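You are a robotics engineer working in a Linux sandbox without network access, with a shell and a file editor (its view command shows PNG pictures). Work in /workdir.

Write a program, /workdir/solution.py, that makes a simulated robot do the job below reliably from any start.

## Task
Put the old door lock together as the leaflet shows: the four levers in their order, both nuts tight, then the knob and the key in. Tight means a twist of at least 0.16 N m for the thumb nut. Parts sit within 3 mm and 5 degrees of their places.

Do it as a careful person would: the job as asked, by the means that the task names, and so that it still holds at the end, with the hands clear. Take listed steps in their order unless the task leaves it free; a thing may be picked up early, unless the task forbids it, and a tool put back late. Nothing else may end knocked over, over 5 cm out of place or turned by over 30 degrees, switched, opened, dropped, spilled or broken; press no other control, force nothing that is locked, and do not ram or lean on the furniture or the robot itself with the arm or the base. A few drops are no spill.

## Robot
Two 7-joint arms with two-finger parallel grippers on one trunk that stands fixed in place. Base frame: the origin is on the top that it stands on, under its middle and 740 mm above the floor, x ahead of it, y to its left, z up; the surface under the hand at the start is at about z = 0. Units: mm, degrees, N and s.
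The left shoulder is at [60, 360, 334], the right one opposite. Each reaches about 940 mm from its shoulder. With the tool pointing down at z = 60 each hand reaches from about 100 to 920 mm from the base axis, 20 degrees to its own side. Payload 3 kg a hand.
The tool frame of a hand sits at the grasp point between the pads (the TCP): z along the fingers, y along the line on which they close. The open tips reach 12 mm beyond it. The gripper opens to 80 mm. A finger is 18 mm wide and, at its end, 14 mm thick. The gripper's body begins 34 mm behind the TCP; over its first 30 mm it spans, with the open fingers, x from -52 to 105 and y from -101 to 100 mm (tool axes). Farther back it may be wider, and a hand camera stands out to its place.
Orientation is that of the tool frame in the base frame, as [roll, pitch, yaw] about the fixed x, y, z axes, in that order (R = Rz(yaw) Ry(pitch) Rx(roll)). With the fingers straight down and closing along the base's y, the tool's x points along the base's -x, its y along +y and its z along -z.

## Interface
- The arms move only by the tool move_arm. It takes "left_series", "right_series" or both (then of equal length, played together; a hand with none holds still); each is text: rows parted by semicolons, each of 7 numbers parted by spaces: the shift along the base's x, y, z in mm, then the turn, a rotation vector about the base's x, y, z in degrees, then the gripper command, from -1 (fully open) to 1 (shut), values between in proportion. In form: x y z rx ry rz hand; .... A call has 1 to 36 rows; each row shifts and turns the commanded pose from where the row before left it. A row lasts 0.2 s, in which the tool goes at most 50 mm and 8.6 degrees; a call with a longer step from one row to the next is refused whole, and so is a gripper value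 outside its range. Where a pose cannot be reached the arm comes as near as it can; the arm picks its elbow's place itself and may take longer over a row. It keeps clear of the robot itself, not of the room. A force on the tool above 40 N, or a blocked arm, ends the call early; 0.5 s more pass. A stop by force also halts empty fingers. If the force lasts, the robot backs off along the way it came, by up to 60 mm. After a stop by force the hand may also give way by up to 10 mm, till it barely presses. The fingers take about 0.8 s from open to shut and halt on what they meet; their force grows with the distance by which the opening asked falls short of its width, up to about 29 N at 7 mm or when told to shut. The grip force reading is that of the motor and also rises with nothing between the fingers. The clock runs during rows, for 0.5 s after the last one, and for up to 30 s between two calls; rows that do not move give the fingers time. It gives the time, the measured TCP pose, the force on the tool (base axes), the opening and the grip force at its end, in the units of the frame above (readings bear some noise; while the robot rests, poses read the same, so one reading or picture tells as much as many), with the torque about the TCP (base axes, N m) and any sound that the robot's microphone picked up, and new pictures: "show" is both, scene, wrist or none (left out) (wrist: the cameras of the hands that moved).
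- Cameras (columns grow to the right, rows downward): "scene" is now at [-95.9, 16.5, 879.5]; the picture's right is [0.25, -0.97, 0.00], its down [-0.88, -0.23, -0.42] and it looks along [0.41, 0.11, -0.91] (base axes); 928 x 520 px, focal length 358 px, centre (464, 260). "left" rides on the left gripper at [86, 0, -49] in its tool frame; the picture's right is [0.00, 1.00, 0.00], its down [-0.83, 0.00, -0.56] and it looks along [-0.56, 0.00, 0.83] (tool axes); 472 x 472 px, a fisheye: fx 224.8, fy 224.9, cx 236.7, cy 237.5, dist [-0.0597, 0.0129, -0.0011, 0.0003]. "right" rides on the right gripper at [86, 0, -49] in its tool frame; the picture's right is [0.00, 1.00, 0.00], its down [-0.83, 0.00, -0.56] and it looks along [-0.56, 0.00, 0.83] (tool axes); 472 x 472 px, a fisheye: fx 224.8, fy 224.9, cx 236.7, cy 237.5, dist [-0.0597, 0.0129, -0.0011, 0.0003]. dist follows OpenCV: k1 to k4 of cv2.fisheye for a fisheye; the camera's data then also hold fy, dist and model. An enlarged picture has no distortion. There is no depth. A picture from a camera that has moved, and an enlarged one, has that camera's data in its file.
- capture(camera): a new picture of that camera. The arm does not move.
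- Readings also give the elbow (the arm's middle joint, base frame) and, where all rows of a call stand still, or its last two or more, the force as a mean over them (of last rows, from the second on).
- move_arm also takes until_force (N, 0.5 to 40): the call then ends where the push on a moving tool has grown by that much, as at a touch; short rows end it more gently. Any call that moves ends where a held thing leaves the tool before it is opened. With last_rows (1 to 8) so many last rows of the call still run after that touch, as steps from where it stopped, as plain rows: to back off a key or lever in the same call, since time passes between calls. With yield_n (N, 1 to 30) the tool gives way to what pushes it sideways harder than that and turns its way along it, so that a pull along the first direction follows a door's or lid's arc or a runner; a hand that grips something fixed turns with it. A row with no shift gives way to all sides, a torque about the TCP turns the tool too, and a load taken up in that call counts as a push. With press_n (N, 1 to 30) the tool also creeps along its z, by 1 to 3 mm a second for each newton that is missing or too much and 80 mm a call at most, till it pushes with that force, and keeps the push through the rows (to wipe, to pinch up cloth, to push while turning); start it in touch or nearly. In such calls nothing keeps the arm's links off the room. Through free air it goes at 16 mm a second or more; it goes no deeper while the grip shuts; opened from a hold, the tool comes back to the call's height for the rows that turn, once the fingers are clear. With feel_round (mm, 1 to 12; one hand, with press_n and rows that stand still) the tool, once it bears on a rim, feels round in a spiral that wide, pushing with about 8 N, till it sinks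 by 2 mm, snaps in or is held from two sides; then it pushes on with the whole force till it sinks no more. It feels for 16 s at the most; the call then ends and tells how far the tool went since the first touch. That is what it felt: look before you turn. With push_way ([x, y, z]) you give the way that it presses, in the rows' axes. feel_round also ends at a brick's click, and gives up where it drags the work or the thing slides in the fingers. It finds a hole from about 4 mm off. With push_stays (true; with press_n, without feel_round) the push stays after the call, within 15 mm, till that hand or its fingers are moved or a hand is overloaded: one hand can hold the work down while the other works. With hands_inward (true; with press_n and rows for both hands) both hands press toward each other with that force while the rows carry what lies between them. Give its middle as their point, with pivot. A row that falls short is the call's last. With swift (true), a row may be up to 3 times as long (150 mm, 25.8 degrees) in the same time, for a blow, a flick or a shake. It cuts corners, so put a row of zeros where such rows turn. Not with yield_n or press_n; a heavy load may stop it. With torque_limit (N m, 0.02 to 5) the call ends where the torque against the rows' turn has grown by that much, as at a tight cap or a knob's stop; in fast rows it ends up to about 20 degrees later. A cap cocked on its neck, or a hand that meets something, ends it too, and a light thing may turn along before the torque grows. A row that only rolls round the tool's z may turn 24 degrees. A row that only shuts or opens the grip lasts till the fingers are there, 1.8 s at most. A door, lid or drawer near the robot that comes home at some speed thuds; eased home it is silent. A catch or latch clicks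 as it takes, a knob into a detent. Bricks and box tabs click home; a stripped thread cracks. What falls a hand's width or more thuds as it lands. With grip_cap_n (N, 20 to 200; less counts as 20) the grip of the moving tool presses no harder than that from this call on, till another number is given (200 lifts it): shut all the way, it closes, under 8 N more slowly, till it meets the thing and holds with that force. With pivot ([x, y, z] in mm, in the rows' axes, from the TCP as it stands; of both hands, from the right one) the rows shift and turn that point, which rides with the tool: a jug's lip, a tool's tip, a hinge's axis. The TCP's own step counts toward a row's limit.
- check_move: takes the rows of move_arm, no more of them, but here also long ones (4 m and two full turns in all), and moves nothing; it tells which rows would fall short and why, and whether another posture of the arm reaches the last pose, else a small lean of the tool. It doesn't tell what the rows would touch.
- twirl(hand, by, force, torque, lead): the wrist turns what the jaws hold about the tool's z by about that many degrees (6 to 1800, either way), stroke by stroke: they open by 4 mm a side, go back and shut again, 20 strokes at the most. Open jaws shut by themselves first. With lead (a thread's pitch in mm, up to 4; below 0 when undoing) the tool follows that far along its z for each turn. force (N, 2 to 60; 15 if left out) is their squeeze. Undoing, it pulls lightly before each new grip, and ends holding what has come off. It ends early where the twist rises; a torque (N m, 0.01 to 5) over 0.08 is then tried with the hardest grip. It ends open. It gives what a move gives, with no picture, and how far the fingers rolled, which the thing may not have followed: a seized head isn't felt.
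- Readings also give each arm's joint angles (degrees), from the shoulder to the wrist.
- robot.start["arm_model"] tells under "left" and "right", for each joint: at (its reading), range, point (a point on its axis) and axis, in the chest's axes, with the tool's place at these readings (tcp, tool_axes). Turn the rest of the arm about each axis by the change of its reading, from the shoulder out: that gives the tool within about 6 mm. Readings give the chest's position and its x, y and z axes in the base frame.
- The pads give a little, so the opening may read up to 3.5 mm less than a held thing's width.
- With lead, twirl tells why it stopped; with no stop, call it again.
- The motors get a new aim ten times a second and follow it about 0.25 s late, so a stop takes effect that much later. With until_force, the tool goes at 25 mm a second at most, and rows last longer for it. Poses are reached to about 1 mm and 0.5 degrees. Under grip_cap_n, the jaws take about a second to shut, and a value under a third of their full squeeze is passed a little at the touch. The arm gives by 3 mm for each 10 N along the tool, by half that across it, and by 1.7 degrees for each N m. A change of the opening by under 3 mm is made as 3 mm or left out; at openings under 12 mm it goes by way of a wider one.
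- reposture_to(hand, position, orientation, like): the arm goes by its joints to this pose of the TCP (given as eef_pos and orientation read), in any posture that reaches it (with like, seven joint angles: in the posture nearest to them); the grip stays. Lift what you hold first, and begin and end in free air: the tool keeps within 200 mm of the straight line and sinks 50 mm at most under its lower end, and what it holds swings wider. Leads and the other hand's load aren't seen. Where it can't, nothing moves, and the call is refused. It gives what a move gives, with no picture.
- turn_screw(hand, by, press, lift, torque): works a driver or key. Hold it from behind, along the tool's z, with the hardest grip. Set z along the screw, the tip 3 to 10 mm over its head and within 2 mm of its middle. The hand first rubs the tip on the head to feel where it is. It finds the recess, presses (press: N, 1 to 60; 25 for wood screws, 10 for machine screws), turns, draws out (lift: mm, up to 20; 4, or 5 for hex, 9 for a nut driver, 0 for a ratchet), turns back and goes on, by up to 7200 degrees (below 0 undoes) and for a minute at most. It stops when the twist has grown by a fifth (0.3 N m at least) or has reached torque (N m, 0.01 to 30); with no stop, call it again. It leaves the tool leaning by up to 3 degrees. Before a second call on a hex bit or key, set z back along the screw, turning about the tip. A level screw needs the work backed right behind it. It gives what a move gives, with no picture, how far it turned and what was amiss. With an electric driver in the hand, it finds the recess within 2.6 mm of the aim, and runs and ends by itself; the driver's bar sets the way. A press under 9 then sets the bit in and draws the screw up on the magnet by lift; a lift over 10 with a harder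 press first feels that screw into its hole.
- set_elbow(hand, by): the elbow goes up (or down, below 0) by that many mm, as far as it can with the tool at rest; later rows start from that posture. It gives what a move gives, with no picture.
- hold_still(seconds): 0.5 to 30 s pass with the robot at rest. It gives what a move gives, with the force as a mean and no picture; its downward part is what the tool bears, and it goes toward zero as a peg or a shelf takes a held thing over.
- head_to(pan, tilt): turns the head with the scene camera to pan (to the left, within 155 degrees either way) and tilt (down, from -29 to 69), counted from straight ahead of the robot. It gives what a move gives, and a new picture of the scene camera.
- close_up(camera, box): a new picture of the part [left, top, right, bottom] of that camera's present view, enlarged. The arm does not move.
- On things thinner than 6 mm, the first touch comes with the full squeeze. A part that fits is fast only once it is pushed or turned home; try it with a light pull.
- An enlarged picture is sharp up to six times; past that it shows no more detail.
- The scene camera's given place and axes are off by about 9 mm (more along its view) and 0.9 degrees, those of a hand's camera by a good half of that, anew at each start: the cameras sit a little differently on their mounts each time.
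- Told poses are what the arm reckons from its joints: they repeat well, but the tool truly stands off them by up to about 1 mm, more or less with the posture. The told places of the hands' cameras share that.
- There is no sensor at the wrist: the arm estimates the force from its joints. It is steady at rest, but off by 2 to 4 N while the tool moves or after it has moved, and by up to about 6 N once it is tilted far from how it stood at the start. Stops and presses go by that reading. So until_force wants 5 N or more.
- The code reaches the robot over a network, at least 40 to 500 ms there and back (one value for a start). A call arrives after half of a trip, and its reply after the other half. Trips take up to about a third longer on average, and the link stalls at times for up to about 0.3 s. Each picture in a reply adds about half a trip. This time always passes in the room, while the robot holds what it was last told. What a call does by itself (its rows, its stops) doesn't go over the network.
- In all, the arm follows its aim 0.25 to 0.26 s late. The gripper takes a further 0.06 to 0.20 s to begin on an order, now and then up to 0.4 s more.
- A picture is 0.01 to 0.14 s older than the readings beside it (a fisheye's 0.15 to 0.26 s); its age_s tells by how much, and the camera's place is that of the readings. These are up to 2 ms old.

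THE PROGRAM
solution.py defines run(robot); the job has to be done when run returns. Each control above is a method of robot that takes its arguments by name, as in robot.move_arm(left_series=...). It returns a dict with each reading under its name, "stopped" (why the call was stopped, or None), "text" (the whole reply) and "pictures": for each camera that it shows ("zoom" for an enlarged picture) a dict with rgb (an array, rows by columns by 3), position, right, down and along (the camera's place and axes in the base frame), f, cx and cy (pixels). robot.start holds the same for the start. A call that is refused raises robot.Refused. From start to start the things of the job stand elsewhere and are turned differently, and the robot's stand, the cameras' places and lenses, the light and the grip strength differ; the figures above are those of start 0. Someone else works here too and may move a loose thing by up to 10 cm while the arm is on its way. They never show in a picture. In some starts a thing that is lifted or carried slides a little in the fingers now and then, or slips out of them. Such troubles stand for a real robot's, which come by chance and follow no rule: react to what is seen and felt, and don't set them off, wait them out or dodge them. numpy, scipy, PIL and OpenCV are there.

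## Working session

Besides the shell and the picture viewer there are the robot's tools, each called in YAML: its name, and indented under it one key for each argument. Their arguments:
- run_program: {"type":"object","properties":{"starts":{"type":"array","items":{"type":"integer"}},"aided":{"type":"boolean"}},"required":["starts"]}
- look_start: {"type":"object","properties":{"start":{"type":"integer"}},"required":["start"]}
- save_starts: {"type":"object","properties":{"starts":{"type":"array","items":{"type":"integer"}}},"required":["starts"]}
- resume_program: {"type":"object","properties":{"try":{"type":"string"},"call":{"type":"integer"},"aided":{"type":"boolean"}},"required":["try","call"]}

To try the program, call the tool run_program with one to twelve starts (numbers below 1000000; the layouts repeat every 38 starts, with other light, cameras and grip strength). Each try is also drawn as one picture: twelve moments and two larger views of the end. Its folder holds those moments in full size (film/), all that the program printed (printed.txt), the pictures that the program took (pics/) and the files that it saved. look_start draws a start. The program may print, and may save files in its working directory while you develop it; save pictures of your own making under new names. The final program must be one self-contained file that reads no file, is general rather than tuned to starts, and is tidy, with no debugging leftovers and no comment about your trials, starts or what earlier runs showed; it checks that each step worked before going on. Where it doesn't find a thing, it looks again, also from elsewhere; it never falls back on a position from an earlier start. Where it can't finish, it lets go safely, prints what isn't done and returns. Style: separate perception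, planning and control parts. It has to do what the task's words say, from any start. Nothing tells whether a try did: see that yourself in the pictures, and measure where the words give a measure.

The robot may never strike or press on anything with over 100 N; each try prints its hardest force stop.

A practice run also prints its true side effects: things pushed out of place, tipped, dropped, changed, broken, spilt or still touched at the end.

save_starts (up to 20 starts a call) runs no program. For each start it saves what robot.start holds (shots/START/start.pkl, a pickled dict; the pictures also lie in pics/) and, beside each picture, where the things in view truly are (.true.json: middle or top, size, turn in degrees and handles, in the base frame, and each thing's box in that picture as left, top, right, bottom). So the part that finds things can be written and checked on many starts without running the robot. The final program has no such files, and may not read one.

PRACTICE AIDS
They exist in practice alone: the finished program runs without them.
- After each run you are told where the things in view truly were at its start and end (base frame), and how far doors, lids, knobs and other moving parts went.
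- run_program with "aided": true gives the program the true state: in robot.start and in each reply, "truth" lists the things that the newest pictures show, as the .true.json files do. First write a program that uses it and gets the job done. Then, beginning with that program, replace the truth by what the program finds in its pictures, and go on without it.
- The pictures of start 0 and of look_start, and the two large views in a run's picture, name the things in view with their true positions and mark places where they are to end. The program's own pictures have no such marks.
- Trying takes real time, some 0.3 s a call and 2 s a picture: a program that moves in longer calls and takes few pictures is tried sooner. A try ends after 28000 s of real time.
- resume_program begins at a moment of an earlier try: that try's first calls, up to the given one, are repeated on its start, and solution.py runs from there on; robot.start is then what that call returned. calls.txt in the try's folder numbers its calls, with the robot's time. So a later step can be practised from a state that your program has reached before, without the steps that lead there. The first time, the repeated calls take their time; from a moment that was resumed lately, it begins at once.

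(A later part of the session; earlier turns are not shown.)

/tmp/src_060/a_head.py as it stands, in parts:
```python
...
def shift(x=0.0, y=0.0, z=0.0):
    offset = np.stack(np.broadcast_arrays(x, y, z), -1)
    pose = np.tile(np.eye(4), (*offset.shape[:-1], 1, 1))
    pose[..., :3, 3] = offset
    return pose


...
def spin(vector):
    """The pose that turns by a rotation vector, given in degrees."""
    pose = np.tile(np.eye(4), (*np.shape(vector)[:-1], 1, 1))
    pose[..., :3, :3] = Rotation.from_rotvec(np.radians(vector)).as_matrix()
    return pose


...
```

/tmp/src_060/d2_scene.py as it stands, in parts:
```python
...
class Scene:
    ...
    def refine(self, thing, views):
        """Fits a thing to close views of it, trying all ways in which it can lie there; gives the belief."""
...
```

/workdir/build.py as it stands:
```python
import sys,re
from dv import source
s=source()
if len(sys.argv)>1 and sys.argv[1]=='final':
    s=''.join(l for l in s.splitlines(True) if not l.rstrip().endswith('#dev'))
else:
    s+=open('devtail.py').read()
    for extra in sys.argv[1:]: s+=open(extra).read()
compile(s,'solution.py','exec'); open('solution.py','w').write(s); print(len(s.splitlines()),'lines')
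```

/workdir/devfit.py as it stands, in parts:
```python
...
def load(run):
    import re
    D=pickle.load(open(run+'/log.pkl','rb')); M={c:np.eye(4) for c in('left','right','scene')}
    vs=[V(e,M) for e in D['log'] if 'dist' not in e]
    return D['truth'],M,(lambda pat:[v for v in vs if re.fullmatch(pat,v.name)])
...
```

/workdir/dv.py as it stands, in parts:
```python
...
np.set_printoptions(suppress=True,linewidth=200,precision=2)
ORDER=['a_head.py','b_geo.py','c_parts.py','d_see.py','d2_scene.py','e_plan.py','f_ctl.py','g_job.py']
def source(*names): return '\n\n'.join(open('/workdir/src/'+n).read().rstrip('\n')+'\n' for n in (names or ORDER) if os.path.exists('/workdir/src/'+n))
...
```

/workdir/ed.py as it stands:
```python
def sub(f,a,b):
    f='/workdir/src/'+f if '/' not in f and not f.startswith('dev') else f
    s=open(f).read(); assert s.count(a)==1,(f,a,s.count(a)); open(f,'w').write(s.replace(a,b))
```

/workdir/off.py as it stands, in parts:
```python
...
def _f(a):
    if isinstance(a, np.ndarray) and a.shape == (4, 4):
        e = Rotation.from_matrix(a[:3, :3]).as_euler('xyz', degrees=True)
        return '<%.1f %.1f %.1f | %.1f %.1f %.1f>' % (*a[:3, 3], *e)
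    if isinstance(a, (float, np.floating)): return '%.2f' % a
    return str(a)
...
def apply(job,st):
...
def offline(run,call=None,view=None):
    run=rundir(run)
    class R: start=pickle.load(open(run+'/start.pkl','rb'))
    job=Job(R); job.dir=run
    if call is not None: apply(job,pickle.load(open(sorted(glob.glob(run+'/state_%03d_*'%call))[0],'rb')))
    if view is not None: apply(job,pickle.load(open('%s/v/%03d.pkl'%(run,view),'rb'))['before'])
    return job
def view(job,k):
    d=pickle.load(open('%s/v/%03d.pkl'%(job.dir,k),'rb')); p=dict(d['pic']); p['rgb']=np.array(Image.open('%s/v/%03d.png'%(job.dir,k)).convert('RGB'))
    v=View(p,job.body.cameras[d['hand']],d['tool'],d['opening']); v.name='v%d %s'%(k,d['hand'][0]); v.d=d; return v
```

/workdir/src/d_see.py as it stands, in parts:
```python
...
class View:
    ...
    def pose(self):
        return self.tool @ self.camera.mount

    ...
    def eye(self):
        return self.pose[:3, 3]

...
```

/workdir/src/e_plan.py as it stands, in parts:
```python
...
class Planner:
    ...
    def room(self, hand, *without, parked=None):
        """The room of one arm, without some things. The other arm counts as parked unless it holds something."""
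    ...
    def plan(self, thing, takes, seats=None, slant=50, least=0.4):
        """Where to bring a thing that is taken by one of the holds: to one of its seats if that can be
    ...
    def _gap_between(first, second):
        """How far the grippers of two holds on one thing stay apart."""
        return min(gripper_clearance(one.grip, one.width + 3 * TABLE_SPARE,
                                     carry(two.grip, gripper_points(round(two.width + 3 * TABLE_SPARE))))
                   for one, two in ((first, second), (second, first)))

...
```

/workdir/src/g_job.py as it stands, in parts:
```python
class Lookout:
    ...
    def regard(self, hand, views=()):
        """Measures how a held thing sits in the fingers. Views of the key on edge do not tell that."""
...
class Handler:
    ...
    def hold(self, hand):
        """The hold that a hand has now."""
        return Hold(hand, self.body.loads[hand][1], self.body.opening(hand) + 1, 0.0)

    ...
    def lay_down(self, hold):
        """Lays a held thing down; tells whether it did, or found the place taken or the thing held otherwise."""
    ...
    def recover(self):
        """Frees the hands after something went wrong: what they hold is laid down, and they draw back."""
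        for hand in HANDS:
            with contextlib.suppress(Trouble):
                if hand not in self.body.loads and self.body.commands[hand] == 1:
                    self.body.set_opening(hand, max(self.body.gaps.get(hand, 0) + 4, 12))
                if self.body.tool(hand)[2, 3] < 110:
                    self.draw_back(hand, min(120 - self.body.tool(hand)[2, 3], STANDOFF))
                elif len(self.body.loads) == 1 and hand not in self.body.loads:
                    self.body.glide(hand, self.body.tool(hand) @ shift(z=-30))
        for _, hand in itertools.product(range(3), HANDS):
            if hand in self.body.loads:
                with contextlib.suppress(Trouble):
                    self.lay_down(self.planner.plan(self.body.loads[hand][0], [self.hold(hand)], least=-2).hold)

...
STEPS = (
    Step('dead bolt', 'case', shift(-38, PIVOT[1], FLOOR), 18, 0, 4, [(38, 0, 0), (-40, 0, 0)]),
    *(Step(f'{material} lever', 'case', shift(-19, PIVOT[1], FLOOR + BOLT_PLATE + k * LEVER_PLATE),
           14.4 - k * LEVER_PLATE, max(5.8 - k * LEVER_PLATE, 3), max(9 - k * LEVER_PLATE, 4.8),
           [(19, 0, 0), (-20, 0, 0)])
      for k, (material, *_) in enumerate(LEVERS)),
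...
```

```bash
cd /workdir && sed -n 120,312p src/e_plan.py
```

```text
# Where a held thing goes next: to its 'seat', to the 'table' or into the other 'hand' (which takes it by `then`).
Plan = namedtuple('Plan', 'where hold then', defaults=(None,))
# A push with the shut fingers: the tool's pose and posture where it begins, and the shift that it makes.
Push = namedtuple('Push', 'hand tool posture way cost')

STANDOFF, OVERHANG, STEEPEST = 65.0, 5.0, 62.0
TABLE_SPARE, SEAT_SPARE = 4.0, 1.8
# The robot keeps a gripper this far from the axes of its arms' feet, from this height up.
FOOT_KEEP_OUT, FOOT_LEVEL = 109.0, 22.0
GRIPPER_OUTLINE = np.concatenate([GRIPPER_BULK, across_gripper(lattice((-9, 9), (FINGER_TIP, -8)), 54, 5)])


def other_hand(hand):
    return HANDS[1 - HANDS.index(hand)]


def is_shallow(thing, hold):
    """Whether only the very tips of the fingers would hold the thing."""
    points = carry(inverse(hold.grip), thing.shape.cloud)
    return gripper_height(thing.pose @ hold.grip, hold.width) > carry(thing.pose @ hold.grip, points[
        np.abs(points[:, 0]) < 9])[:, 2].max() - 2.6


def tips(most):
    """Turns about a thing's x and y axes by up to an angle, the smallest first."""
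    return [0 * Z] + [side * angle * axis for angle in range(15, most + 1, 15) for axis in (Y, X) for side in (1, -1)]


def set_over(thing, poses, tip):
    """The poses from which a thing is let down to lie in these poses, if it is tipped about its own axes."""
    tipped = poses @ spin(tip)
    lowest = carry(tipped, thing.shape.corners)[..., 2].min(-1)
    tipped[:, :3, 3] += carry(poses, thing.shape.middle) - carry(tipped, thing.shape.middle)
    tipped[:, 2, 3] = poses[:, 2, 3] - lowest + OVERHANG
    return tipped


def cheapest(holds, count):
    return sorted(holds, key=lambda hold: hold.cost)[:count]


def unlike(holds):
    """Of holds with the same hand and grip, the cheapest."""
    return list({(hold.hand, hold.grip.tobytes()): hold for hold in cheapest(holds, len(holds))[::-1]}.values())


class Planner:
    def __init__(self, body, scene):
        self.body, self.scene, self.arms = body, scene, body.arms
        self.parks = {hand: self.station(hand, 300, 560, 570) for hand in HANDS}
        self.failures = {hand: [] for hand in HANDS}

    @contextlib.contextmanager
    def attempt(self, hand, tool):
        """Makes a tool pose, and those like it, less welcome if something goes wrong there."""
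        try:
            yield
        except Trouble:
            self.failures[hand].append(tool)
            raise

    def station(self, hand, x, aside, z):
        """A tool pose and posture high over the table, from which the camera looks down at it."""
        arm, side = self.arms[hand], np.sign(self.arms[hand].shoulder[1])
        tool = yaw(np.clip(side * (aside - 360) / 12, -15, 15)) @ pitch(198)
        tool[:3, 3] = [x, side * aside, z] - tool[:3, :3] @ self.body.cameras[hand].mount[:3, 3]
        return tool, arm.solve(tool[None], arm.first_guess(tool[None], 0))[0][0]

    def room(self, hand, *without, parked=None):
        """The room of one arm, without some things. The other arm counts as parked unless it holds something."""
        other = other_hand(hand)
        parked = other not in self.body.loads if parked is None else parked
        posture = self.parks[other][1] if parked else self.body.posture(other)
        gripper = carry(self.arms[other].chain(posture)[0][0], [(0, -60, -70), (0, 60, -70), (70, 0, -65), (0, 0, -15)])
        balls = (np.concatenate([self.arms[other].balls(posture)[0], gripper]), [*Arm.BALL_RADII, 50, 50, 42, 30])
        return Room(self.scene.table, self.scene.others(*without), balls)

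    def stances(self, hand, tools, room, shifts=()):
        """For each tool pose a posture that is clear of the room and can shift the tool so; and its cost."""
        arm = self.arms[hand]
        postures, costs = np.zeros((len(tools), 7)), np.full(len(tools), np.inf)
        within = norm(carry(tools, -207 * Z) - arm.shoulder) < 810
        for swivel in (0, 40, -40, 80, -80):
            open_ = np.flatnonzero(within & (costs > 2.5))
            if not len(open_):
                break
            found, reached = arm.solve(tools[open_], arm.first_guess(tools[open_], swivel))
            open_, found = open_[reached], found[reached]
            cost = self._stance_costs(arm, found, room)
            for by in shifts:
                goals = tools[open_]
                goals[:, :3, 3] += np.broadcast_to(by, (len(tools), 3))[open_]
                shifted, reached = arm.solve(goals, found)
                reached &= np.abs(shifted - found).max(1, initial=0) < 35
                cost = np.where(reached, np.maximum(cost, self._stance_costs(arm, shifted, room)), np.inf)
            better = cost < costs[open_]
            postures[open_[better]], costs[open_[better]] = found[better], cost[better]
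        for tool in self.failures[hand]:
            costs += 6 * ((norm(tools[:, :3, 3] - tool[:3, 3]) < 90) & (turn_between(tools, tool) < 25))
        return postures, costs + 5 * soft_step(tools[:, 1, 3] * np.sign(arm.shoulder[1]), -120, -400)

    def _stance_costs(self, arm, postures, room):
        if not len(postures):
            return np.zeros(0)
        margins = room.margin(arm.balls(postures), Arm.BALL_RADII)
        outline = carry(arm.chain(postures)[0], GRIPPER_OUTLINE)
        margins = np.minimum.reduce([margins, room.bounds(outline).min(1) - 10, self.foot_margin(outline)])
        return np.where(margins > 0, arm.strain(postures) + 2 * soft_step(margins, 30, 0), np.inf)

    def foot_margin(self, points):
        """How far points stay out of the space that the robot keeps round the feet of its arms."""
        x, y, z = np.moveaxis(points, -1, 0)
        return np.min([np.where((z > FOOT_LEVEL) & (z < top), np.hypot(x - x0, y - y0), np.inf).min(-1)
                       for x0, y0, top in (arm.shoulder for arm in self.arms.values())], 0) - FOOT_KEEP_OUT

    def holds(self, thing, poses, offers, spare, keep=400, least=0.4, slant=STEEPEST, lift=STANDOFF, without=()):
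        """For each pose of a thing, the offered holds that are possible there and can lift it, the cheapest first."""
        results = [[] for _ in poses]
        for hand in HANDS:
            mine = [offer for offer in offers if offer.hand == hand]
            if not mine or not len(poses):
                continue
            room = self.room(hand, thing, *without)
            tools = poses[:, None] @ np.array([offer.grip for offer in mine])
            openings = np.array([offer.width + 2 * spare for offer in mine])
            slants = 180 - lean(tools)
            costs = np.array([offer.cost for offer in mine]) + slants / 15
            costs[(slants > slant) | (gripper_height(tools, openings) < least - 0.1)] = np.inf
            costs[np.argsort(np.argsort(costs, 1), 1) >= keep] = np.inf
            where, which = np.nonzero(np.isfinite(costs))
            margins = room.gripper_margin(tools[where, which], openings[which], spare + 1.5)
            where, which, margins = where[margins > least], which[margins > least], margins[margins > least]
            tools = tools[where, which]
            postures, strains = self.stances(hand, tools, room, (lift * Z, -STANDOFF * tools[:, :3, 2]))
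            costs = costs[where, which] + strains + soft_step(margins, 4, 0) + self._blindness(hand, tools, room)
            for k in np.flatnonzero(np.isfinite(costs)):
                offer = mine[which[k]]
                results[where[k]].append(Hold(hand, offer.grip, offer.width, costs[k], poses[where[k]],
                                              postures[k], offer))
        return [cheapest(holds, keep) for holds in results]

    def _blindness(self, hand, tools, room):
        """A cost for tool poses from which something blocks the camera's sight of what is below the fingers."""
        eye = self.body.cameras[hand].mount[:3, 3]
        sight = carry(tools, eye + np.linspace(0.2, 0.7, 10)[:, None] * (45 * Z - eye))
        return 2.0 * ((room.tree.query(sight, distance_upper_bound=6)[0] < 6) & (sight[..., 2] > 52)).any(-1)

    @staticmethod
    def offers(thing):
        return [Hold(hand, *grip) for hand in HANDS for grip in thing.kind.grips]

    def odd_offers(self, thing):
        """Unusual holds for a thing in a tight place, bred from random ones for keeping clear of all round it."""
        room, random, grips = self.room(HANDS[0], thing), np.random.default_rng(0), []
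        count = 1500 // len(thing.kind.sites)
        for site in thing.kind.sites:
            choices, opening = random.random((40 * count, 5)), site.width + 2 * SEAT_SPARE
            for spread in (0.1, 0.05, 0.02, 0):
                tools, costs = odd_pinches(site, choices)
                placed = thing.pose @ tools
                margins = np.minimum(lean(placed) - 180 + STEEPEST, gripper_height(placed, opening) + 1)
                best = np.argsort(-np.minimum(margins, 1.5), kind='stable')[:6 * count]
                margins = np.minimum.reduce([
                    margins[best], self.foot_margin(carry(placed[best], GRIPPER_OUTLINE)) - 1,
                    room.gripper_margin(placed[best], np.full(len(best), opening), SEAT_SPARE + 1.5) + 1])
                best = best[np.argsort(-np.minimum(margins, 1.5), kind='stable')[:count]]
                parents = choices[random.choice(best[:count // 4], 5 * count)]
                children = parents + spread * random.normal(size=parents.shape) * [0.5, 0.2, 2, 2, 2]
                choices = np.concatenate([choices[best], np.clip(children, 0, 1)])
            grips += [(tools[k], site.width, costs[k]) for k in best]
        return [Hold(hand, *grip) for grip in thing.kind.fitting(grips) for hand in HANDS]

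    def takes(self, thing):
        """The holds by which a lying thing can be taken, and the room that they leave beside it."""
        for offering, lift in ((self.offers, STANDOFF), (self.odd_offers, 2)):
            offers = offering(thing)
            for spare in (TABLE_SPARE, SEAT_SPARE):
                holds = self.holds(thing, thing.pose[None], offers, spare, 4000, lift=lift)[0]
                if holds:
                    return holds[:400], spare
        for least in () if self.blockers(thing) else (-0.6, -1.6, -2.6):
            holds = self.holds(thing, thing.pose[None], offers, SEAT_SPARE, 4000, least, lift=2)[0]
            if holds:
                return holds[:400], SEAT_SPARE
        return [], 0

    def blockers(self, thing):
        """The fewest loose things that would have to go for the fingers to get at a thing."""
        near = self.scene.neighbours(thing, 60)
        holds = self.holds(thing, thing.pose[None], self.offers(thing), SEAT_SPARE, without=near)[0]
        return min(([other for other in near if gripper_clearance(
            thing.pose @ hold.grip, hold.width + 2 * SEAT_SPARE, carry(other.pose, other.shape.cloud),
            SEAT_SPARE + 1.5) < 0.5] for hold in holds[:40]), key=len, default=[])
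```

```bash
cd /workdir && sed -n 345,580p src/e_plan.py
```

```text
            tools = tools[carry(tools, FINGER_TIP * Z)[:, 2] < min(up.max() + 1.5, up.min() + 10)]
            tools, stroke = tools[gripper_clearance(tools, np.zeros(len(tools)), points) > 2.5], way + 10 * unit(way)
            for share in np.linspace(0, 1, 8):
                tools = tools[room.gripper_margin(shift(*share * stroke) @ tools, np.zeros(len(tools)), 0) > 0.5]
            postures, costs = self.stances(hand, tools, room, (-STANDOFF * tools[:, :3, 2], stroke / 2, stroke))
            costs += (180 - lean(tools)) / 20 + abs(aside) / 12 + np.abs(tools[:, :3, 1] @ unit(way))
            yield from (Push(hand, tools[k], postures[k], stroke, costs[k]) for k in np.flatnonzero(np.isfinite(costs)))

    def way_up(self, hand, height):
        """The shift that lifts a hand by a height: straight up if it can, or else back along its fingers."""
        tool, held = self.body.tool(hand), self.body.loads.get(hand, (None,))[0]
        ways = np.array([(1 - share) * height * Z - share * STANDOFF * tool[:3, 2] for share in (0, 0.5, 1)])
        tools = np.array([shift(*way) @ tool for way in ways])
        postures, reached = self.arms[hand].solve(tools, self.body.posture(hand))
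        clear = reached & np.isfinite(self._stance_costs(self.arms[hand], postures, self.room(hand, held)))
        return ways[clear.argmax()]

    def table_poses(self, thing, rests, count=5):
        """Poses on a few free places of the table."""
        taken = np.concatenate([carry(other.pose, other.shape.cloud) for other in self.scene.others(thing)]
                               + [self.scene.cluttered])
        places = lattice(np.arange(150, 600, 20), np.arange(-560, 561, 20))
        low, high = np.reshape(self.scene.table, (2, 2)).T
        places = places[np.minimum(places - low, high - places).min(1) > thing.shape.radius + 70]
        free = cKDTree(taken[taken[:, 2] < 150, :2]).query(places)[0] - thing.shape.radius
        costs = np.where(free < 10, np.inf, norm((places - [400, 0]) * [1, 0.7]) / 100 + 4 * soft_step(free, 70, 10))
        poses = []
        for _ in range(count):
            best = costs.argmin()
            if np.isfinite(costs[best]):
                poses += [shift(*places[best]) @ yaw(angle) @ shift(*-carry(rest, thing.shape.middle)[:2]) @ rest
                          for rest in rests for angle in range(0, 360, 30)]
            costs[norm(places - places[best]) < 110] = np.inf
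        return np.reshape(poses, (-1, 4, 4))

    def plan(self, thing, takes, seats=None, slant=50, least=0.4):
        """Where to bring a thing that is taken by one of the holds: to one of its seats if that can be
        done at once, otherwise to where it can be gripped anew. With no seats it is only laid aside."""
        kind, fitting = thing.kind, []
        if seats is not None:
            direct = sum(self.holds(thing, seats, takes, SEAT_SPARE, 60, least, slant), [])
            if direct:
                return Plan('seat', cheapest(direct, 1)[0])
            fitting = sum(self.holds(thing, seats, self.offers(thing), SEAT_SPARE, 60, slant=slant), [])
            if not fitting and not self.body.loads:
                raise Trouble(f'there is no room for a hand at the place of the {thing.name}')
        usual = self.table_poses(thing, kind.lies[:1])
        plan = self.stopover(thing, usual, takes, fitting, least, kind.sway)
        if fitting and not plan:
            useful = usual[::5][[bool(ups) for ups in self.holds(thing, usual[::5], fitting, TABLE_SPARE, 5)]]
            onward = [hold._replace(cost=hold.cost + 4 + abs(tip).sum() / 5) for tip in tips(kind.sway)
                      for holds in self.holds(thing, set_over(thing, useful, tip), self.offers(thing), TABLE_SPARE, 80)
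                      for hold in holds]
            wanted = unlike(fitting + onward)
            others = self.table_poses(thing, kind.lies[1:], 2)
            plan = (self.stopover(thing, others, takes, wanted, least, 15) or self.handover(thing, takes, wanted, least)
                    or self.stopover(thing, others, takes, wanted, least, 30))
        return (plan or self.stopover(thing, self.table_poses(thing, kind.lies, 3), takes, [], least)
                or self.anyhow(thing, takes, least))

    def anyhow(self, thing, takes, least):
        """A way to put a thing on the table just as it hangs in the fingers, to topple from there."""
        for take in cheapest(takes, 8):
            hanging = pitch(180) @ inverse(take.grip)
            height = OVERHANG + max(-carry(hanging, thing.shape.corners)[:, 2].min(), FINGER_TIP)
            poses = self.table_poses(thing, [shift(z=height) @ hanging], 3)
            downs = sum(self.holds(thing, poses, [take], TABLE_SPARE, 5, least), [])
            if downs:
                return Plan('table', cheapest(downs, 1)[0])
        raise Trouble(f'there is no way to bring the {thing.name} anywhere')

    def stopover(self, thing, poses, takes, wanted, least, sway=0):
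        """The best of some poses on the table to lay a thing in, and to take it up by a wanted hold, if any."""
        for tip in tips(sway):
            downs = self.holds(thing, set_over(thing, poses, tip), takes, TABLE_SPARE, 5, least)
            possible, downs = [bool(down) for down in downs], [down for down in downs if down]
            ups = self.holds(thing, poses[possible], wanted, TABLE_SPARE, 5) if wanted else downs
            both = [(down[0].cost + up[0].cost, down[0]) for down, up in zip(downs, ups) if up]
            if both:
                return Plan('table', min(both, key=lambda pair: pair[0])[1])
        return None

    def handover(self, thing, takes, wanted, least):
        """A pose in the air at which the other hand can take the thing over by a wanted hold."""
        pairs = sorted(((give, take) for give in cheapest(takes, 60) for take in wanted if give.hand != take.hand),
                       key=lambda pair: pair[0].cost + pair[1].cost)
        apart = (pair for pair in pairs if self._gap_between(*pair) > 9 + 3 * least)
        poses = np.tile(shift(340, 0, 300), (300, 1, 1))
        poses[:, :3, :3] = Rotation.random(len(poses), random_state=0).as_matrix()
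        poses = poses @ shift(*-thing.shape.middle)
        for pair in itertools.islice(apart, 8):
            stances = []
            for hold in pair:
                tools, side = poses @ hold.grip, np.sign(self.arms[hold.hand].shoulder[1])
                postures, costs = self.stances(hold.hand, tools, self.room(hold.hand, thing, parked=True),
                                               [-STANDOFF * tools[:, :3, 2]])
                stances.append((postures, costs + 2 * (1 + side * tools[:, 1, 2])))
            costs = stances[0][1] + stances[1][1]
            for k in np.argsort(costs)[:min(np.isfinite(costs).sum(), 20)]:
                give, take = (hold._replace(pose=poses[k], posture=postures[k], before=hold)
                              for hold, (postures, _) in zip(pair, stances))
                if self._can_part(give, take) and self._can_part(take, give):
                    return Plan('hand', give, take)
        return None

    def _can_part(self, leaving, staying):
        """Whether one arm stays clear of the other between a hold and its parking place."""
        way = np.linspace(leaving.posture, self.parks[leaving.hand][1], 24)
        gaps = norm(self.arms[leaving.hand].balls(way)[:, :, None] - self.arms[staying.hand].balls(staying.posture)[0])
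        return (gaps - Arm.BALL_RADII[:, None] - Arm.BALL_RADII).min() > 18

    @staticmethod
    def _gap_between(first, second):
        """How far the grippers of two holds on one thing stay apart."""
        return min(gripper_clearance(one.grip, one.width + 3 * TABLE_SPARE,
                                     carry(two.grip, gripper_points(round(two.width + 3 * TABLE_SPARE))))
                   for one, two in ((first, second), (second, first)))

    def viewpoint(self, target, distance, earlier, slant, hands=HANDS, turned=False, along=None):
        """A hand, tool pose and posture whose camera sees a point from another side than the earlier views;
        if asked, with the hand turned otherwise, too, or looking about along a line."""
        best = None
        for hand in hands:
            mount, room = self.body.cameras[hand].mount, self.room(hand)
            tools = np.array([yaw(turn) @ pitch(180 + tilt) for turn in range(0, 360, 30)
                              for tilt in (58, 46, 34, 17, 0, -15) for _ in range(3)])
            aims = np.array([roll(up)[:3, 2] for up in (0, 17, 34)] * (len(tools) // 3))
            sights = np.einsum('nij,nj->ni', (tools @ mount)[:, :3, :3], aims)
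            tools[:, :3, 3] = target - distance * sights - tools[:, :3, :3] @ mount[:3, 3]
            rays = target - np.linspace(70, distance - 20, 14)[:, None] * sights[:, None]
            swept = carry(tools, gripper_points(FULL_OPENING))
            usable = (room.margin(rays) > 12) & (room.margin(swept) > 25) & (swept[..., 2].min(1) > self.scene.ceiling)
            tools, sights, aims = tools[usable], sights[usable], aims[usable]
            postures, costs = self.stances(hand, tools, room)
            costs += np.abs(np.degrees(np.arccos(np.clip(-sights[:, 2], -1, 1))) - slant) / 15 + 3 * (1 - aims[:, 2])
            costs += norm((postures - self.body.posture(hand)) * [1, 1, 1, 1, 1, 1, 0.5]) / 80
            if along is not None:
                costs += np.where(np.abs(sights @ along) > 0.5, 6 * (1 - np.abs(sights @ along)), np.inf)
            for view in earlier:
                costs += 6 * soft_step(norm(sights - unit(target - view.eye)), 0.6, 0)
                if turned and view.camera.hand == hand:
                    costs += 8 * soft_step(turn_between(tools, view.tool), 90, 0)
            if len(costs) and np.isfinite(costs.min()) and (best is None or costs.min() < best[0]):
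                best = costs.min(), hand, tools[costs.argmin()], postures[costs.argmin()]
        if best is None:
            raise NoWay('no camera can be brought to look there')
        return best[1:]

    def _leeway(self, hand):
        """A function of postures: how far the hand with its load and the arm stay off everything, and how high."""
        held, grip = self.body.loads.get(hand, (None, None))
        arm, room = self.arms[hand], self.room(hand, held, parked=False)
        points = gripper_points(round(self.body.opening(hand)))
        if held:
            points = np.concatenate([points, carry(inverse(grip), thinned(held.shape.points, 80))])

        def leeway(postures):
            swept = carry(arm.chain(postures)[0], points)
            return np.column_stack([room.margin(swept), room.margin(arm.balls(postures), Arm.BALL_RADII),
                                    swept[..., 2].min(1)])
        return leeway

    def room_below(self, hand):
        """How far a hand can go straight down before its load or its arm meets something."""
        depths = np.arange(0, 500, 4.0)
        postures, reached = self.arms[hand].solve(shift(z=-depths) @ self.body.tool(hand), self.body.posture(hand))
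        return depths[np.argmin(reached & np.all(self._leeway(hand)(postures) > 4, 1))]

    def lookouts_past(self, hold):
        """Tool poses from which the camera sees past a wide thing in the hand to the place that it is brought to."""
        tool = hold.pose @ hold.grip
        ahead = unit(tool[:3, 0] * [1, 1, 0])
        edge = carry(inverse(hold.grip), self.body.loads[hold.hand][0].shape.corners)[:, 0].max()
        tools = np.array([shift(*(up * Z - (edge + more) * ahead)) @ tool
                          for more, up in ((5, 100), (-10, 140), (-40, 170))])
        postures, reached = self.arms[hold.hand].solve(tools, hold.posture)
        return tools[reached & np.all(self._leeway(hold.hand)(postures)[:, :2] > [12, 2], 1)]

    def route(self, hand, goal):
        """Postures that lead an arm, and what it holds, clear of everything to the goal posture."""
        arm, leeway, start = self.arms[hand], self._leeway(hand), self.body.posture(hand)
        ends, at_ends = arm.chain([start, goal])[0], leeway([start, goal])
        if np.any(at_ends[1] < [2, -2, 0]):
            raise NoWay(f'the {hand} arm would not be clear of everything there')

        def is_clear(first, second):
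            """Only near the two ends may the way be as tight as it is at them."""
            postures = np.linspace(first, second, int(np.abs(second - first).max() / 1.5) + 2)[1:]
            tools = arm.chain(postures)[0][:, None]
            away = norm(tools[..., :3, 3] - ends[:, :3, 3]) + turn_between(tools, ends)
            needed = (at_ends - [2, 2, 6] + away[..., None] * [0.08, 0.04, 0.15]).min(1)
            return np.all(leeway(postures) >= np.minimum(needed, [25, 15, self.scene.ceiling]))

        stops = [start, goal, *self._stops(arm, start, goal)]
        queue, done = [(0.0, [0])], set()
        while queue:
            length, path = heapq.heappop(queue)
            if path[-1] in done or (len(path) > 1 and not is_clear(stops[path[-2]], stops[path[-1]])):
                continue
            if path[-1] == 1:
                return [posture for a, b in zip(path, path[1:]) for posture in self._swings(arm, stops[a], stops[b])]
            done.add(path[-1])
            for k in set(range(len(stops))) - done:
                heapq.heappush(queue, (length + 30 + norm(stops[k] - stops[path[-1]]), path + [k]))
        raise NoWay(f'the {hand} arm has no clear way')

    def _swings(self, arm, start, end):
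        """Parts a move of the joints into swings in which the tool keeps near a straight line."""
        way = arm.chain(np.linspace(start, end, 9))[0][:, :3, 3]
        if (np.abs(end - start).max() < 120 and norm(way - np.linspace(way[0], way[-1], 9)).max() < 120
                and way[:, 2].min() > way[[0, -1], 2].min() - 30):
            return [end]
        return self._swings(arm, start, (start + end) / 2) + self._swings(arm, (start + end) / 2, end)

    @staticmethod
    def _stops(arm, start, goal):
        """Postures for a detour: above both ends, and drawn in and up at several bearings."""
        stops = []
        for end in (start, goal):
            tool = arm.chain(end)[0][0]
            ways = [50 * Z, 120 * Z, 220 * Z, (-90, 0, 60), (90, 0, 90), (0, 90, 70), (0, -90, 70), -90 * tool[:3, 2]]
            postures, reached = arm.solve(np.array([shift(*way) @ tool for way in ways]), end)
            stops += list(postures[reached])
        for share, wrist in itertools.product((0, 0.5, 1), (start[6], goal[6])):
            bearing = (1 - share) * (start[0] + start[2]) + share * (goal[0] + goal[2])
            stops += [np.array([bearing, lean_, 0, bend, 0, 180 + lean_ - bend, wrist])
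                      for lean_, bend in ((-15, 130), (-8, 150))]
        return stops
```

```bash
cd /workdir && cat > /tmp/t.py <<'EOF'
from off import *
from off import _f
run='060_start59'
job=offline(run); apply(job,pickle.load(open(job.dir+'/v/151.after','rb')))
th=job.scene['follower']; step=[s for s in STEPS if s.name=='follower'][0]
seats=shift(z=step.drop)@job.seats(step); P=job.planner
takes,spare=P.takes(th); plan=P.plan(th,takes,seats,50)
print(plan.where,_f(plan.hold.grip),plan.hold.width,_f(plan.then.grip),plan.then.width,P._gap_between(plan.hold,plan.then))
for v in (154,187,194,201):
    job=offline(run); apply(job,pickle.load(open(job.dir+'/v/%03d.after'%v,'rb'))); P=job.planner; th=job.scene['follower']
    h=job.handler.hold('right'); print(_f(h.grip),h.width,P._gap_between(h,plan.then))
    orig=P.handover
    def ho(thing,takes,wanted,least):
        g=sorted(((P._gap_between(takes[0],w),w.cost,_f(w.grip)) for w in wanted if w.hand!=takes[0].hand),reverse=True)
        print('  wanted',len(g),[(round(float(a),1),round(float(b),1),c) for a,b,c in g[:4]],'limit',9+3*least, 'n over',sum(a>9+3*least for a,_,_ in g))
        r=orig(thing,takes,wanted,least); print('  ->',r is not None); return r
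    P.handover=ho
    print(P.plan(th,[h],seats,53,least=-1).where)
EOF
OPENBLAS_NUM_THREADS=1 python3 -c "exec(open('/tmp/t.py').read())"; SKIP='approach|settled|stopped|candidate|place|flat|track' ./lc.sh 060_start59 632 730 165 | head -40; sed -n 231,242p src/c_parts.py
```

```text
hand <0.0 -0.0 6.5 | 0.0 0.0 -90.0> 18.1 <0.0 0.0 16.3 | 180.0 0.0 0.0> 44 17.425
<0.0 0.2 6.8 | 0.0 0.2 -89.4> 18.9 17.094727
  wanted 1 [(-3.5, 13.3, '<3.7 -6.4 19.2 | -180.0 -60.0 120.0>')] limit 6 n over 0
  -> False
table
<-0.0 0.2 6.4 | 0.4 -0.1 88.7> 18.9 17.65339
  wanted 1 [(-2.9, 13.3, '<3.7 -6.4 19.2 | -180.0 -60.0 120.0>')] limit 6 n over 0
  -> False
table
<0.0 -0.4 7.5 | -0.1 -0.5 -89.9> 18.9 17.742302
  wanted 1 [(-3.8, 13.3, '<3.7 -6.4 19.2 | -180.0 -60.0 120.0>')] limit 6 n over 0
  -> False
table
<-0.0 0.3 6.9 | 0.2 0.1 88.7> 18.9 17.330452
  wanted 1 [(-3.2, 13.4, '<3.7 -6.4 19.2 | -180.0 -60.0 120.0>')] limit 6 n over 0
  -> False
table
[632 v239] gap 17.90 18.10
[633 v239] TROUBLE the follower slipped out of the fingers 
[643 v243] refine follower 0.72 <193.8 111.2 9.2 | 95.4 -78 -65.6> [0.72 0.72
[643 v243] sits? follower [-163.57 245.39 -17.19 87.63 -39.47 -55.84]
[643 v243] plan follower hand right <8.6 1.2 5 | 0 75 -172> 4.02 4.02
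[656 v245] gap 42.90 44
[658 v246] then table <8.4 1.2 4.5 | 1.5 75.3 -170.3> <258.5 105 18.5 | 151.8 -73.2 -120.3>
[664 v248] set down <258.3 104.5 13.3 | 151.1 -73.3 -119.7>
[670 v250] refine follower 0.70 <260.8 105.2 8.8 | -96.3 77.5 114.2> [0.7 0.7
[670 v250] chosen <260.9 105.2 8.8 | 93.4 -77.3 -62.8> 107.63 101.49
[670 v250] sits? follower [-96.38 239.21 -17.51 87.86 -38. -55.86]
[670 v250] plan follower table right <7.6 1.6 11.8 | 180 -60 -168> 8.68 11.86
[684 v252] gap 42.90 44
[686 v253] then table <7.5 1.6 12.3 | -179.7 -59.3 -168.2> <252.3 101.3 7.3 | 0 -15 30>
[695 v255] set down <252.8 101.7 3.4 | 0.2 -15.1 30.1>
[701 v257] refine follower 0.83 <255.3 103.2 1.1 | -0.1 -0.5 21.9> [0.83 0.76
[701 v257] sits? follower [-93.43 242.31 -16.06 -0.17 -0.11 -68.49]
[701 v257] plan follower seat right <0 0 23.5 | 180 0 -90> 0.70 2.02
[710 v259] gap 16.70 18.10
[712 v260] then seat <-0 0.2 22.8 | 179.9 -0.1 -90.1> <348.5 -139.2 16.1 | 0.2 -0.1 90.1>
[718 v264] aim [-0.77 0.01 -13.5 0.03 -0.6 -0.35] grip <-0 0.2 22.8 | 179.9 -0.3 -89.7>
[724 v264] ===== hover follower (493 MB)
[726 v264] press [-0.03 0.19 0.1 -0.02 0.1 -0.15] [0.3, -0.6, 0.4]
[730 v266] sits? follower [0.6 -0.1 0.58 0.19 -0.66 -0.34]
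[730 v266] ===== latch (493 MB)
def follower_kind():
    shape = Shape([lathed(0, 0, [(9.05, 0), (9.05, 18.8), (7.55, 20.3)], 'brass', 32),
                   block(-3.1, 3.1, -21.9, 21.9, 4.9, 9.7, 'brass')], [(SQUARE, 20.3, 1), (SQUARE, 0, -1)], 1.2)
    sites = [Site((0, 0, 12), X, 18.1, (6.5,), 0, (0, 0, 4)), Site((0, 0, 15), X, 18.1, (3.5,), 0.7, turn=30),
             Site((0, 0, 10.15), Z, 20.3, (6.5,), 1)]
    sites += [Site((0, 0, 7.3), yaw(angle)[:3, 1], 44, (3, 1.2), 2 + abs(angle) / 10) for angle in range(-16, 17, 4)]
    return Kind(shape, [yaw(180)], (X, Z), sway=15, sites=sites)


def latch_kind():
    head = [(-71.5, -8), (-38.6, -8), (-38.6, 7.7), (-59.4, 7.7)]
    shape = Shape([prism(np.array(head), 0, 11.7, 'brass'), block(-38.6, 71.5, -3.75, 3.75, 0, 7.6, 'steel'),
```

```bash
cd /workdir && python3 - <<'EOF'
from ed import sub
sub('e_plan.py','''            room = self.room(hand, thing, *without)
            tools = poses[:, None]''','''            room = self.room(hand, thing, *without, parked=True)
            tools = poses[:, None]''')
sub('g_job.py','''            if hand in self.body.loads:
                with contextlib.suppress(Trouble):
                    self.lay_down(''','''            if hand in self.body.loads:
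                with contextlib.suppress(Exception):
                    self.lay_down(''')
EOF
sed -i "s/for v in (154,187,194,201)/for v in (154,187)/" /tmp/t.py; OPENBLAS_NUM_THREADS=1 python3 -c "exec(open('/tmp/t.py').read())"
cat > /tmp/fz.py <<'EOF'
from off import *
from off import _f
import random,traceback,time,sys
log=lambda *a:None
import off; off.log=log
off.SURE=2
random.seed(int(sys.argv[1])); t0=time.time(); n=bad=0
runs=[r for r in glob.glob('runs/0[456]*_start*') if len(glob.glob(r+'/v/*.png'))>120]
while time.time()-t0<500:
    run=random.choice(runs); k=random.randrange(45,len(glob.glob(run+'/v/*.png'))-1)
    try: job=offline(run,view=k); v=view(job,k)
    except Exception as e: continue
    s=job.scene
    try:
        if job.body.loads:
            hand=list(job.body.loads)[0]; th=job.body.loads[hand][0]
            th.pose=th.pose@shift(*np.random.normal(size=3)*4)@spin(np.random.normal(size=3)*random.choice((1,10,30)))
            job.lookout.regard(hand,[v]); kind='regard'
        else:
            th=random.choice([t for t in s.things.values() if t.kind.loose]); th.fallen=random.random()<0.25
            if th in s.lock: s.lock.remove(th)
            ray=v.pose[:3,2]; p=v.eye-ray*v.eye[2]/min(ray[2],-0.1)
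            th.pose=shift(*p+np.random.normal(size=3)*[30,30,0]+[0,0,random.choice((0,20,60))])@spin(np.random.normal(size=3)*random.choice((1,90)))
            s.refine(th,[v]+([view(job,k-1)] if random.random()<.6 else [])); 
        n+=1
    except Exception:
        bad+=1; print(run,k,th.name,traceback.format_exc()[-500:])
print('done',n,bad)
EOF
cp /tmp/fz.py fz.py; (OPENBLAS_NUM_THREADS=1 python3 fz.py 1 > /tmp/fz1.txt 2>&1 &) ; OPENBLAS_NUM_THREADS=1 python3 fz.py 2 > /tmp/fz2.txt 2>&1; sleep 20; tail -c 2500 /tmp/fz1.txt /tmp/fz2.txt
```

```text
hand <0.0 -0.0 6.5 | 0.0 0.0 -90.0> 18.1 <0.0 0.0 16.3 | 180.0 0.0 0.0> 44 17.425
<0.0 0.2 6.8 | 0.0 0.2 -89.4> 18.9 17.094727
  wanted 134 [(18.2, 3.2, '<0.0 0.0 18.1 | 180.0 0.0 180.0>'), (18.2, 3.2, '<0.0 0.0 18.1 | 180.0 0.0 0.0>'), (17.3, 11.4, '<0.7 0.0 18.7 | 180.0 -15.0 0.0>'), (17.3, 11.4, '<0.7 0.0 18.7 | 180.0 15.0 180.0>')] limit 6 n over 62
  -> True
hand
<-0.0 0.2 6.4 | 0.4 -0.1 88.7> 18.9 17.65339
  wanted 134 [(17.7, 11.4, '<0.7 0.0 18.7 | 180.0 -15.0 0.0>'), (17.7, 11.4, '<0.7 0.0 18.7 | 180.0 15.0 180.0>'), (17.7, 3.2, '<0.0 0.0 18.1 | 180.0 0.0 180.0>'), (17.7, 3.2, '<0.0 0.0 18.1 | 180.0 0.0 0.0>')] limit 6 n over 60
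  -> True
hand
Still running in the background as job /tmp/bash_jobs.1000/0070a580bb0e (pid 8352).
```

```bash
sleep 45; tail -c 2500 /tmp/fz1.txt /tmp/fz2.txt
```

```text
==> /tmp/fz1.txt <==
done 226 0

==> /tmp/fz2.txt <==
done 129 0
```

```bash
cd /workdir && cat > /tmp/t.py <<'EOF'
from off import *
for run,k in (('060_start44',152),('060_start59',272)):
    job=offline(run,view=k); v=view(job,k); print(job.body.loads.keys()); job.lookout.regard(list(job.body.loads)[0],[v])
EOF
OPENBLAS_NUM_THREADS=1 python3 -c "exec(open('/tmp/t.py').read())"; grep -l "then hand" runs/0[45]*/log.txt runs/06*/log.txt | wc -l; python3 fin.py 060 | cut -c1-200; python3 build.py
```

```text
dict_keys(['left'])
track latch 0.67 [-0.3  -0.13 -2.1   1.3  -2.56 -0.07]
track latch 0.53 [-1.54 -0.8  -3.66  3.19 -5.08  0.08]
track latch 0.67 [-0.33 -0.03 -2.1   1.66 -2.35 -0.02]
dict_keys(['left'])
track latch 0.64 [ 0.01  0.09 -0.13  0.33  0.09 -0.1 ]
track latch 0.64 [ 0.01  0.09 -0.13  0.33  0.09 -0.1 ]
track latch 0.64 [ 0.01  0.09 -0.13  0.33  0.09 -0.1 ]
9
060_start44 dea 1/0/0 bra 0/0/0 ste 1/0/0 cop 1/0/0 bla 0/0/0 lat 232/30/2! fol 1/0/0 cov 292/28/0! kno 103/-45/0! key 336/-24/0! [8.0, 8.0]
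060_start47 dea 0/1/0 bra 1/1/0 ste 0/-1/0 cop 0/0/0 bla 1/-1/0 lat 1/0/0 fol 0/0/0 cov 0/0/0 kno 1/0/0 key 1/2/0 [45.0, 45.0]
060_start50 dea 1/0/0 bra 0/0/0 ste 0/1/0 cop 0/1/0 bla 0/-1/0 lat 0/0/0 fol 0/1/0 cov 1/0/0 kno 0/-1/0 key 0/-2/0 [45.0, 45.0]
060_start53 dea 0/0/0 bra 0/0/0 ste 0/0/0 cop 1/0/0 bla 1/-1/0 lat 0/0/0 fol 0/0/0 cov 1/0/0 kno 1/1/0 key 1/0/0 [45.0, 45.0]
060_start56 dea 0/0/0 bra 1/0/0 ste 0/0/0 cop 1/0/0 bla 1/0/0 lat 0/0/0 fol 1/1/0 cov 1/0/0 kno 0/1/0 key 1/1/0 [45.0, 45.0]
060_start59 dea 1/0/0 bra 1/0/0 ste 1/1/0 cop 1/0/0 bla 0/1/0 lat 479/0/90! fol 1/-1/0 cov 192/-17/0! kno 80/9/0! key 342/17/0! [8.0, 8.0]
2814 lines
```

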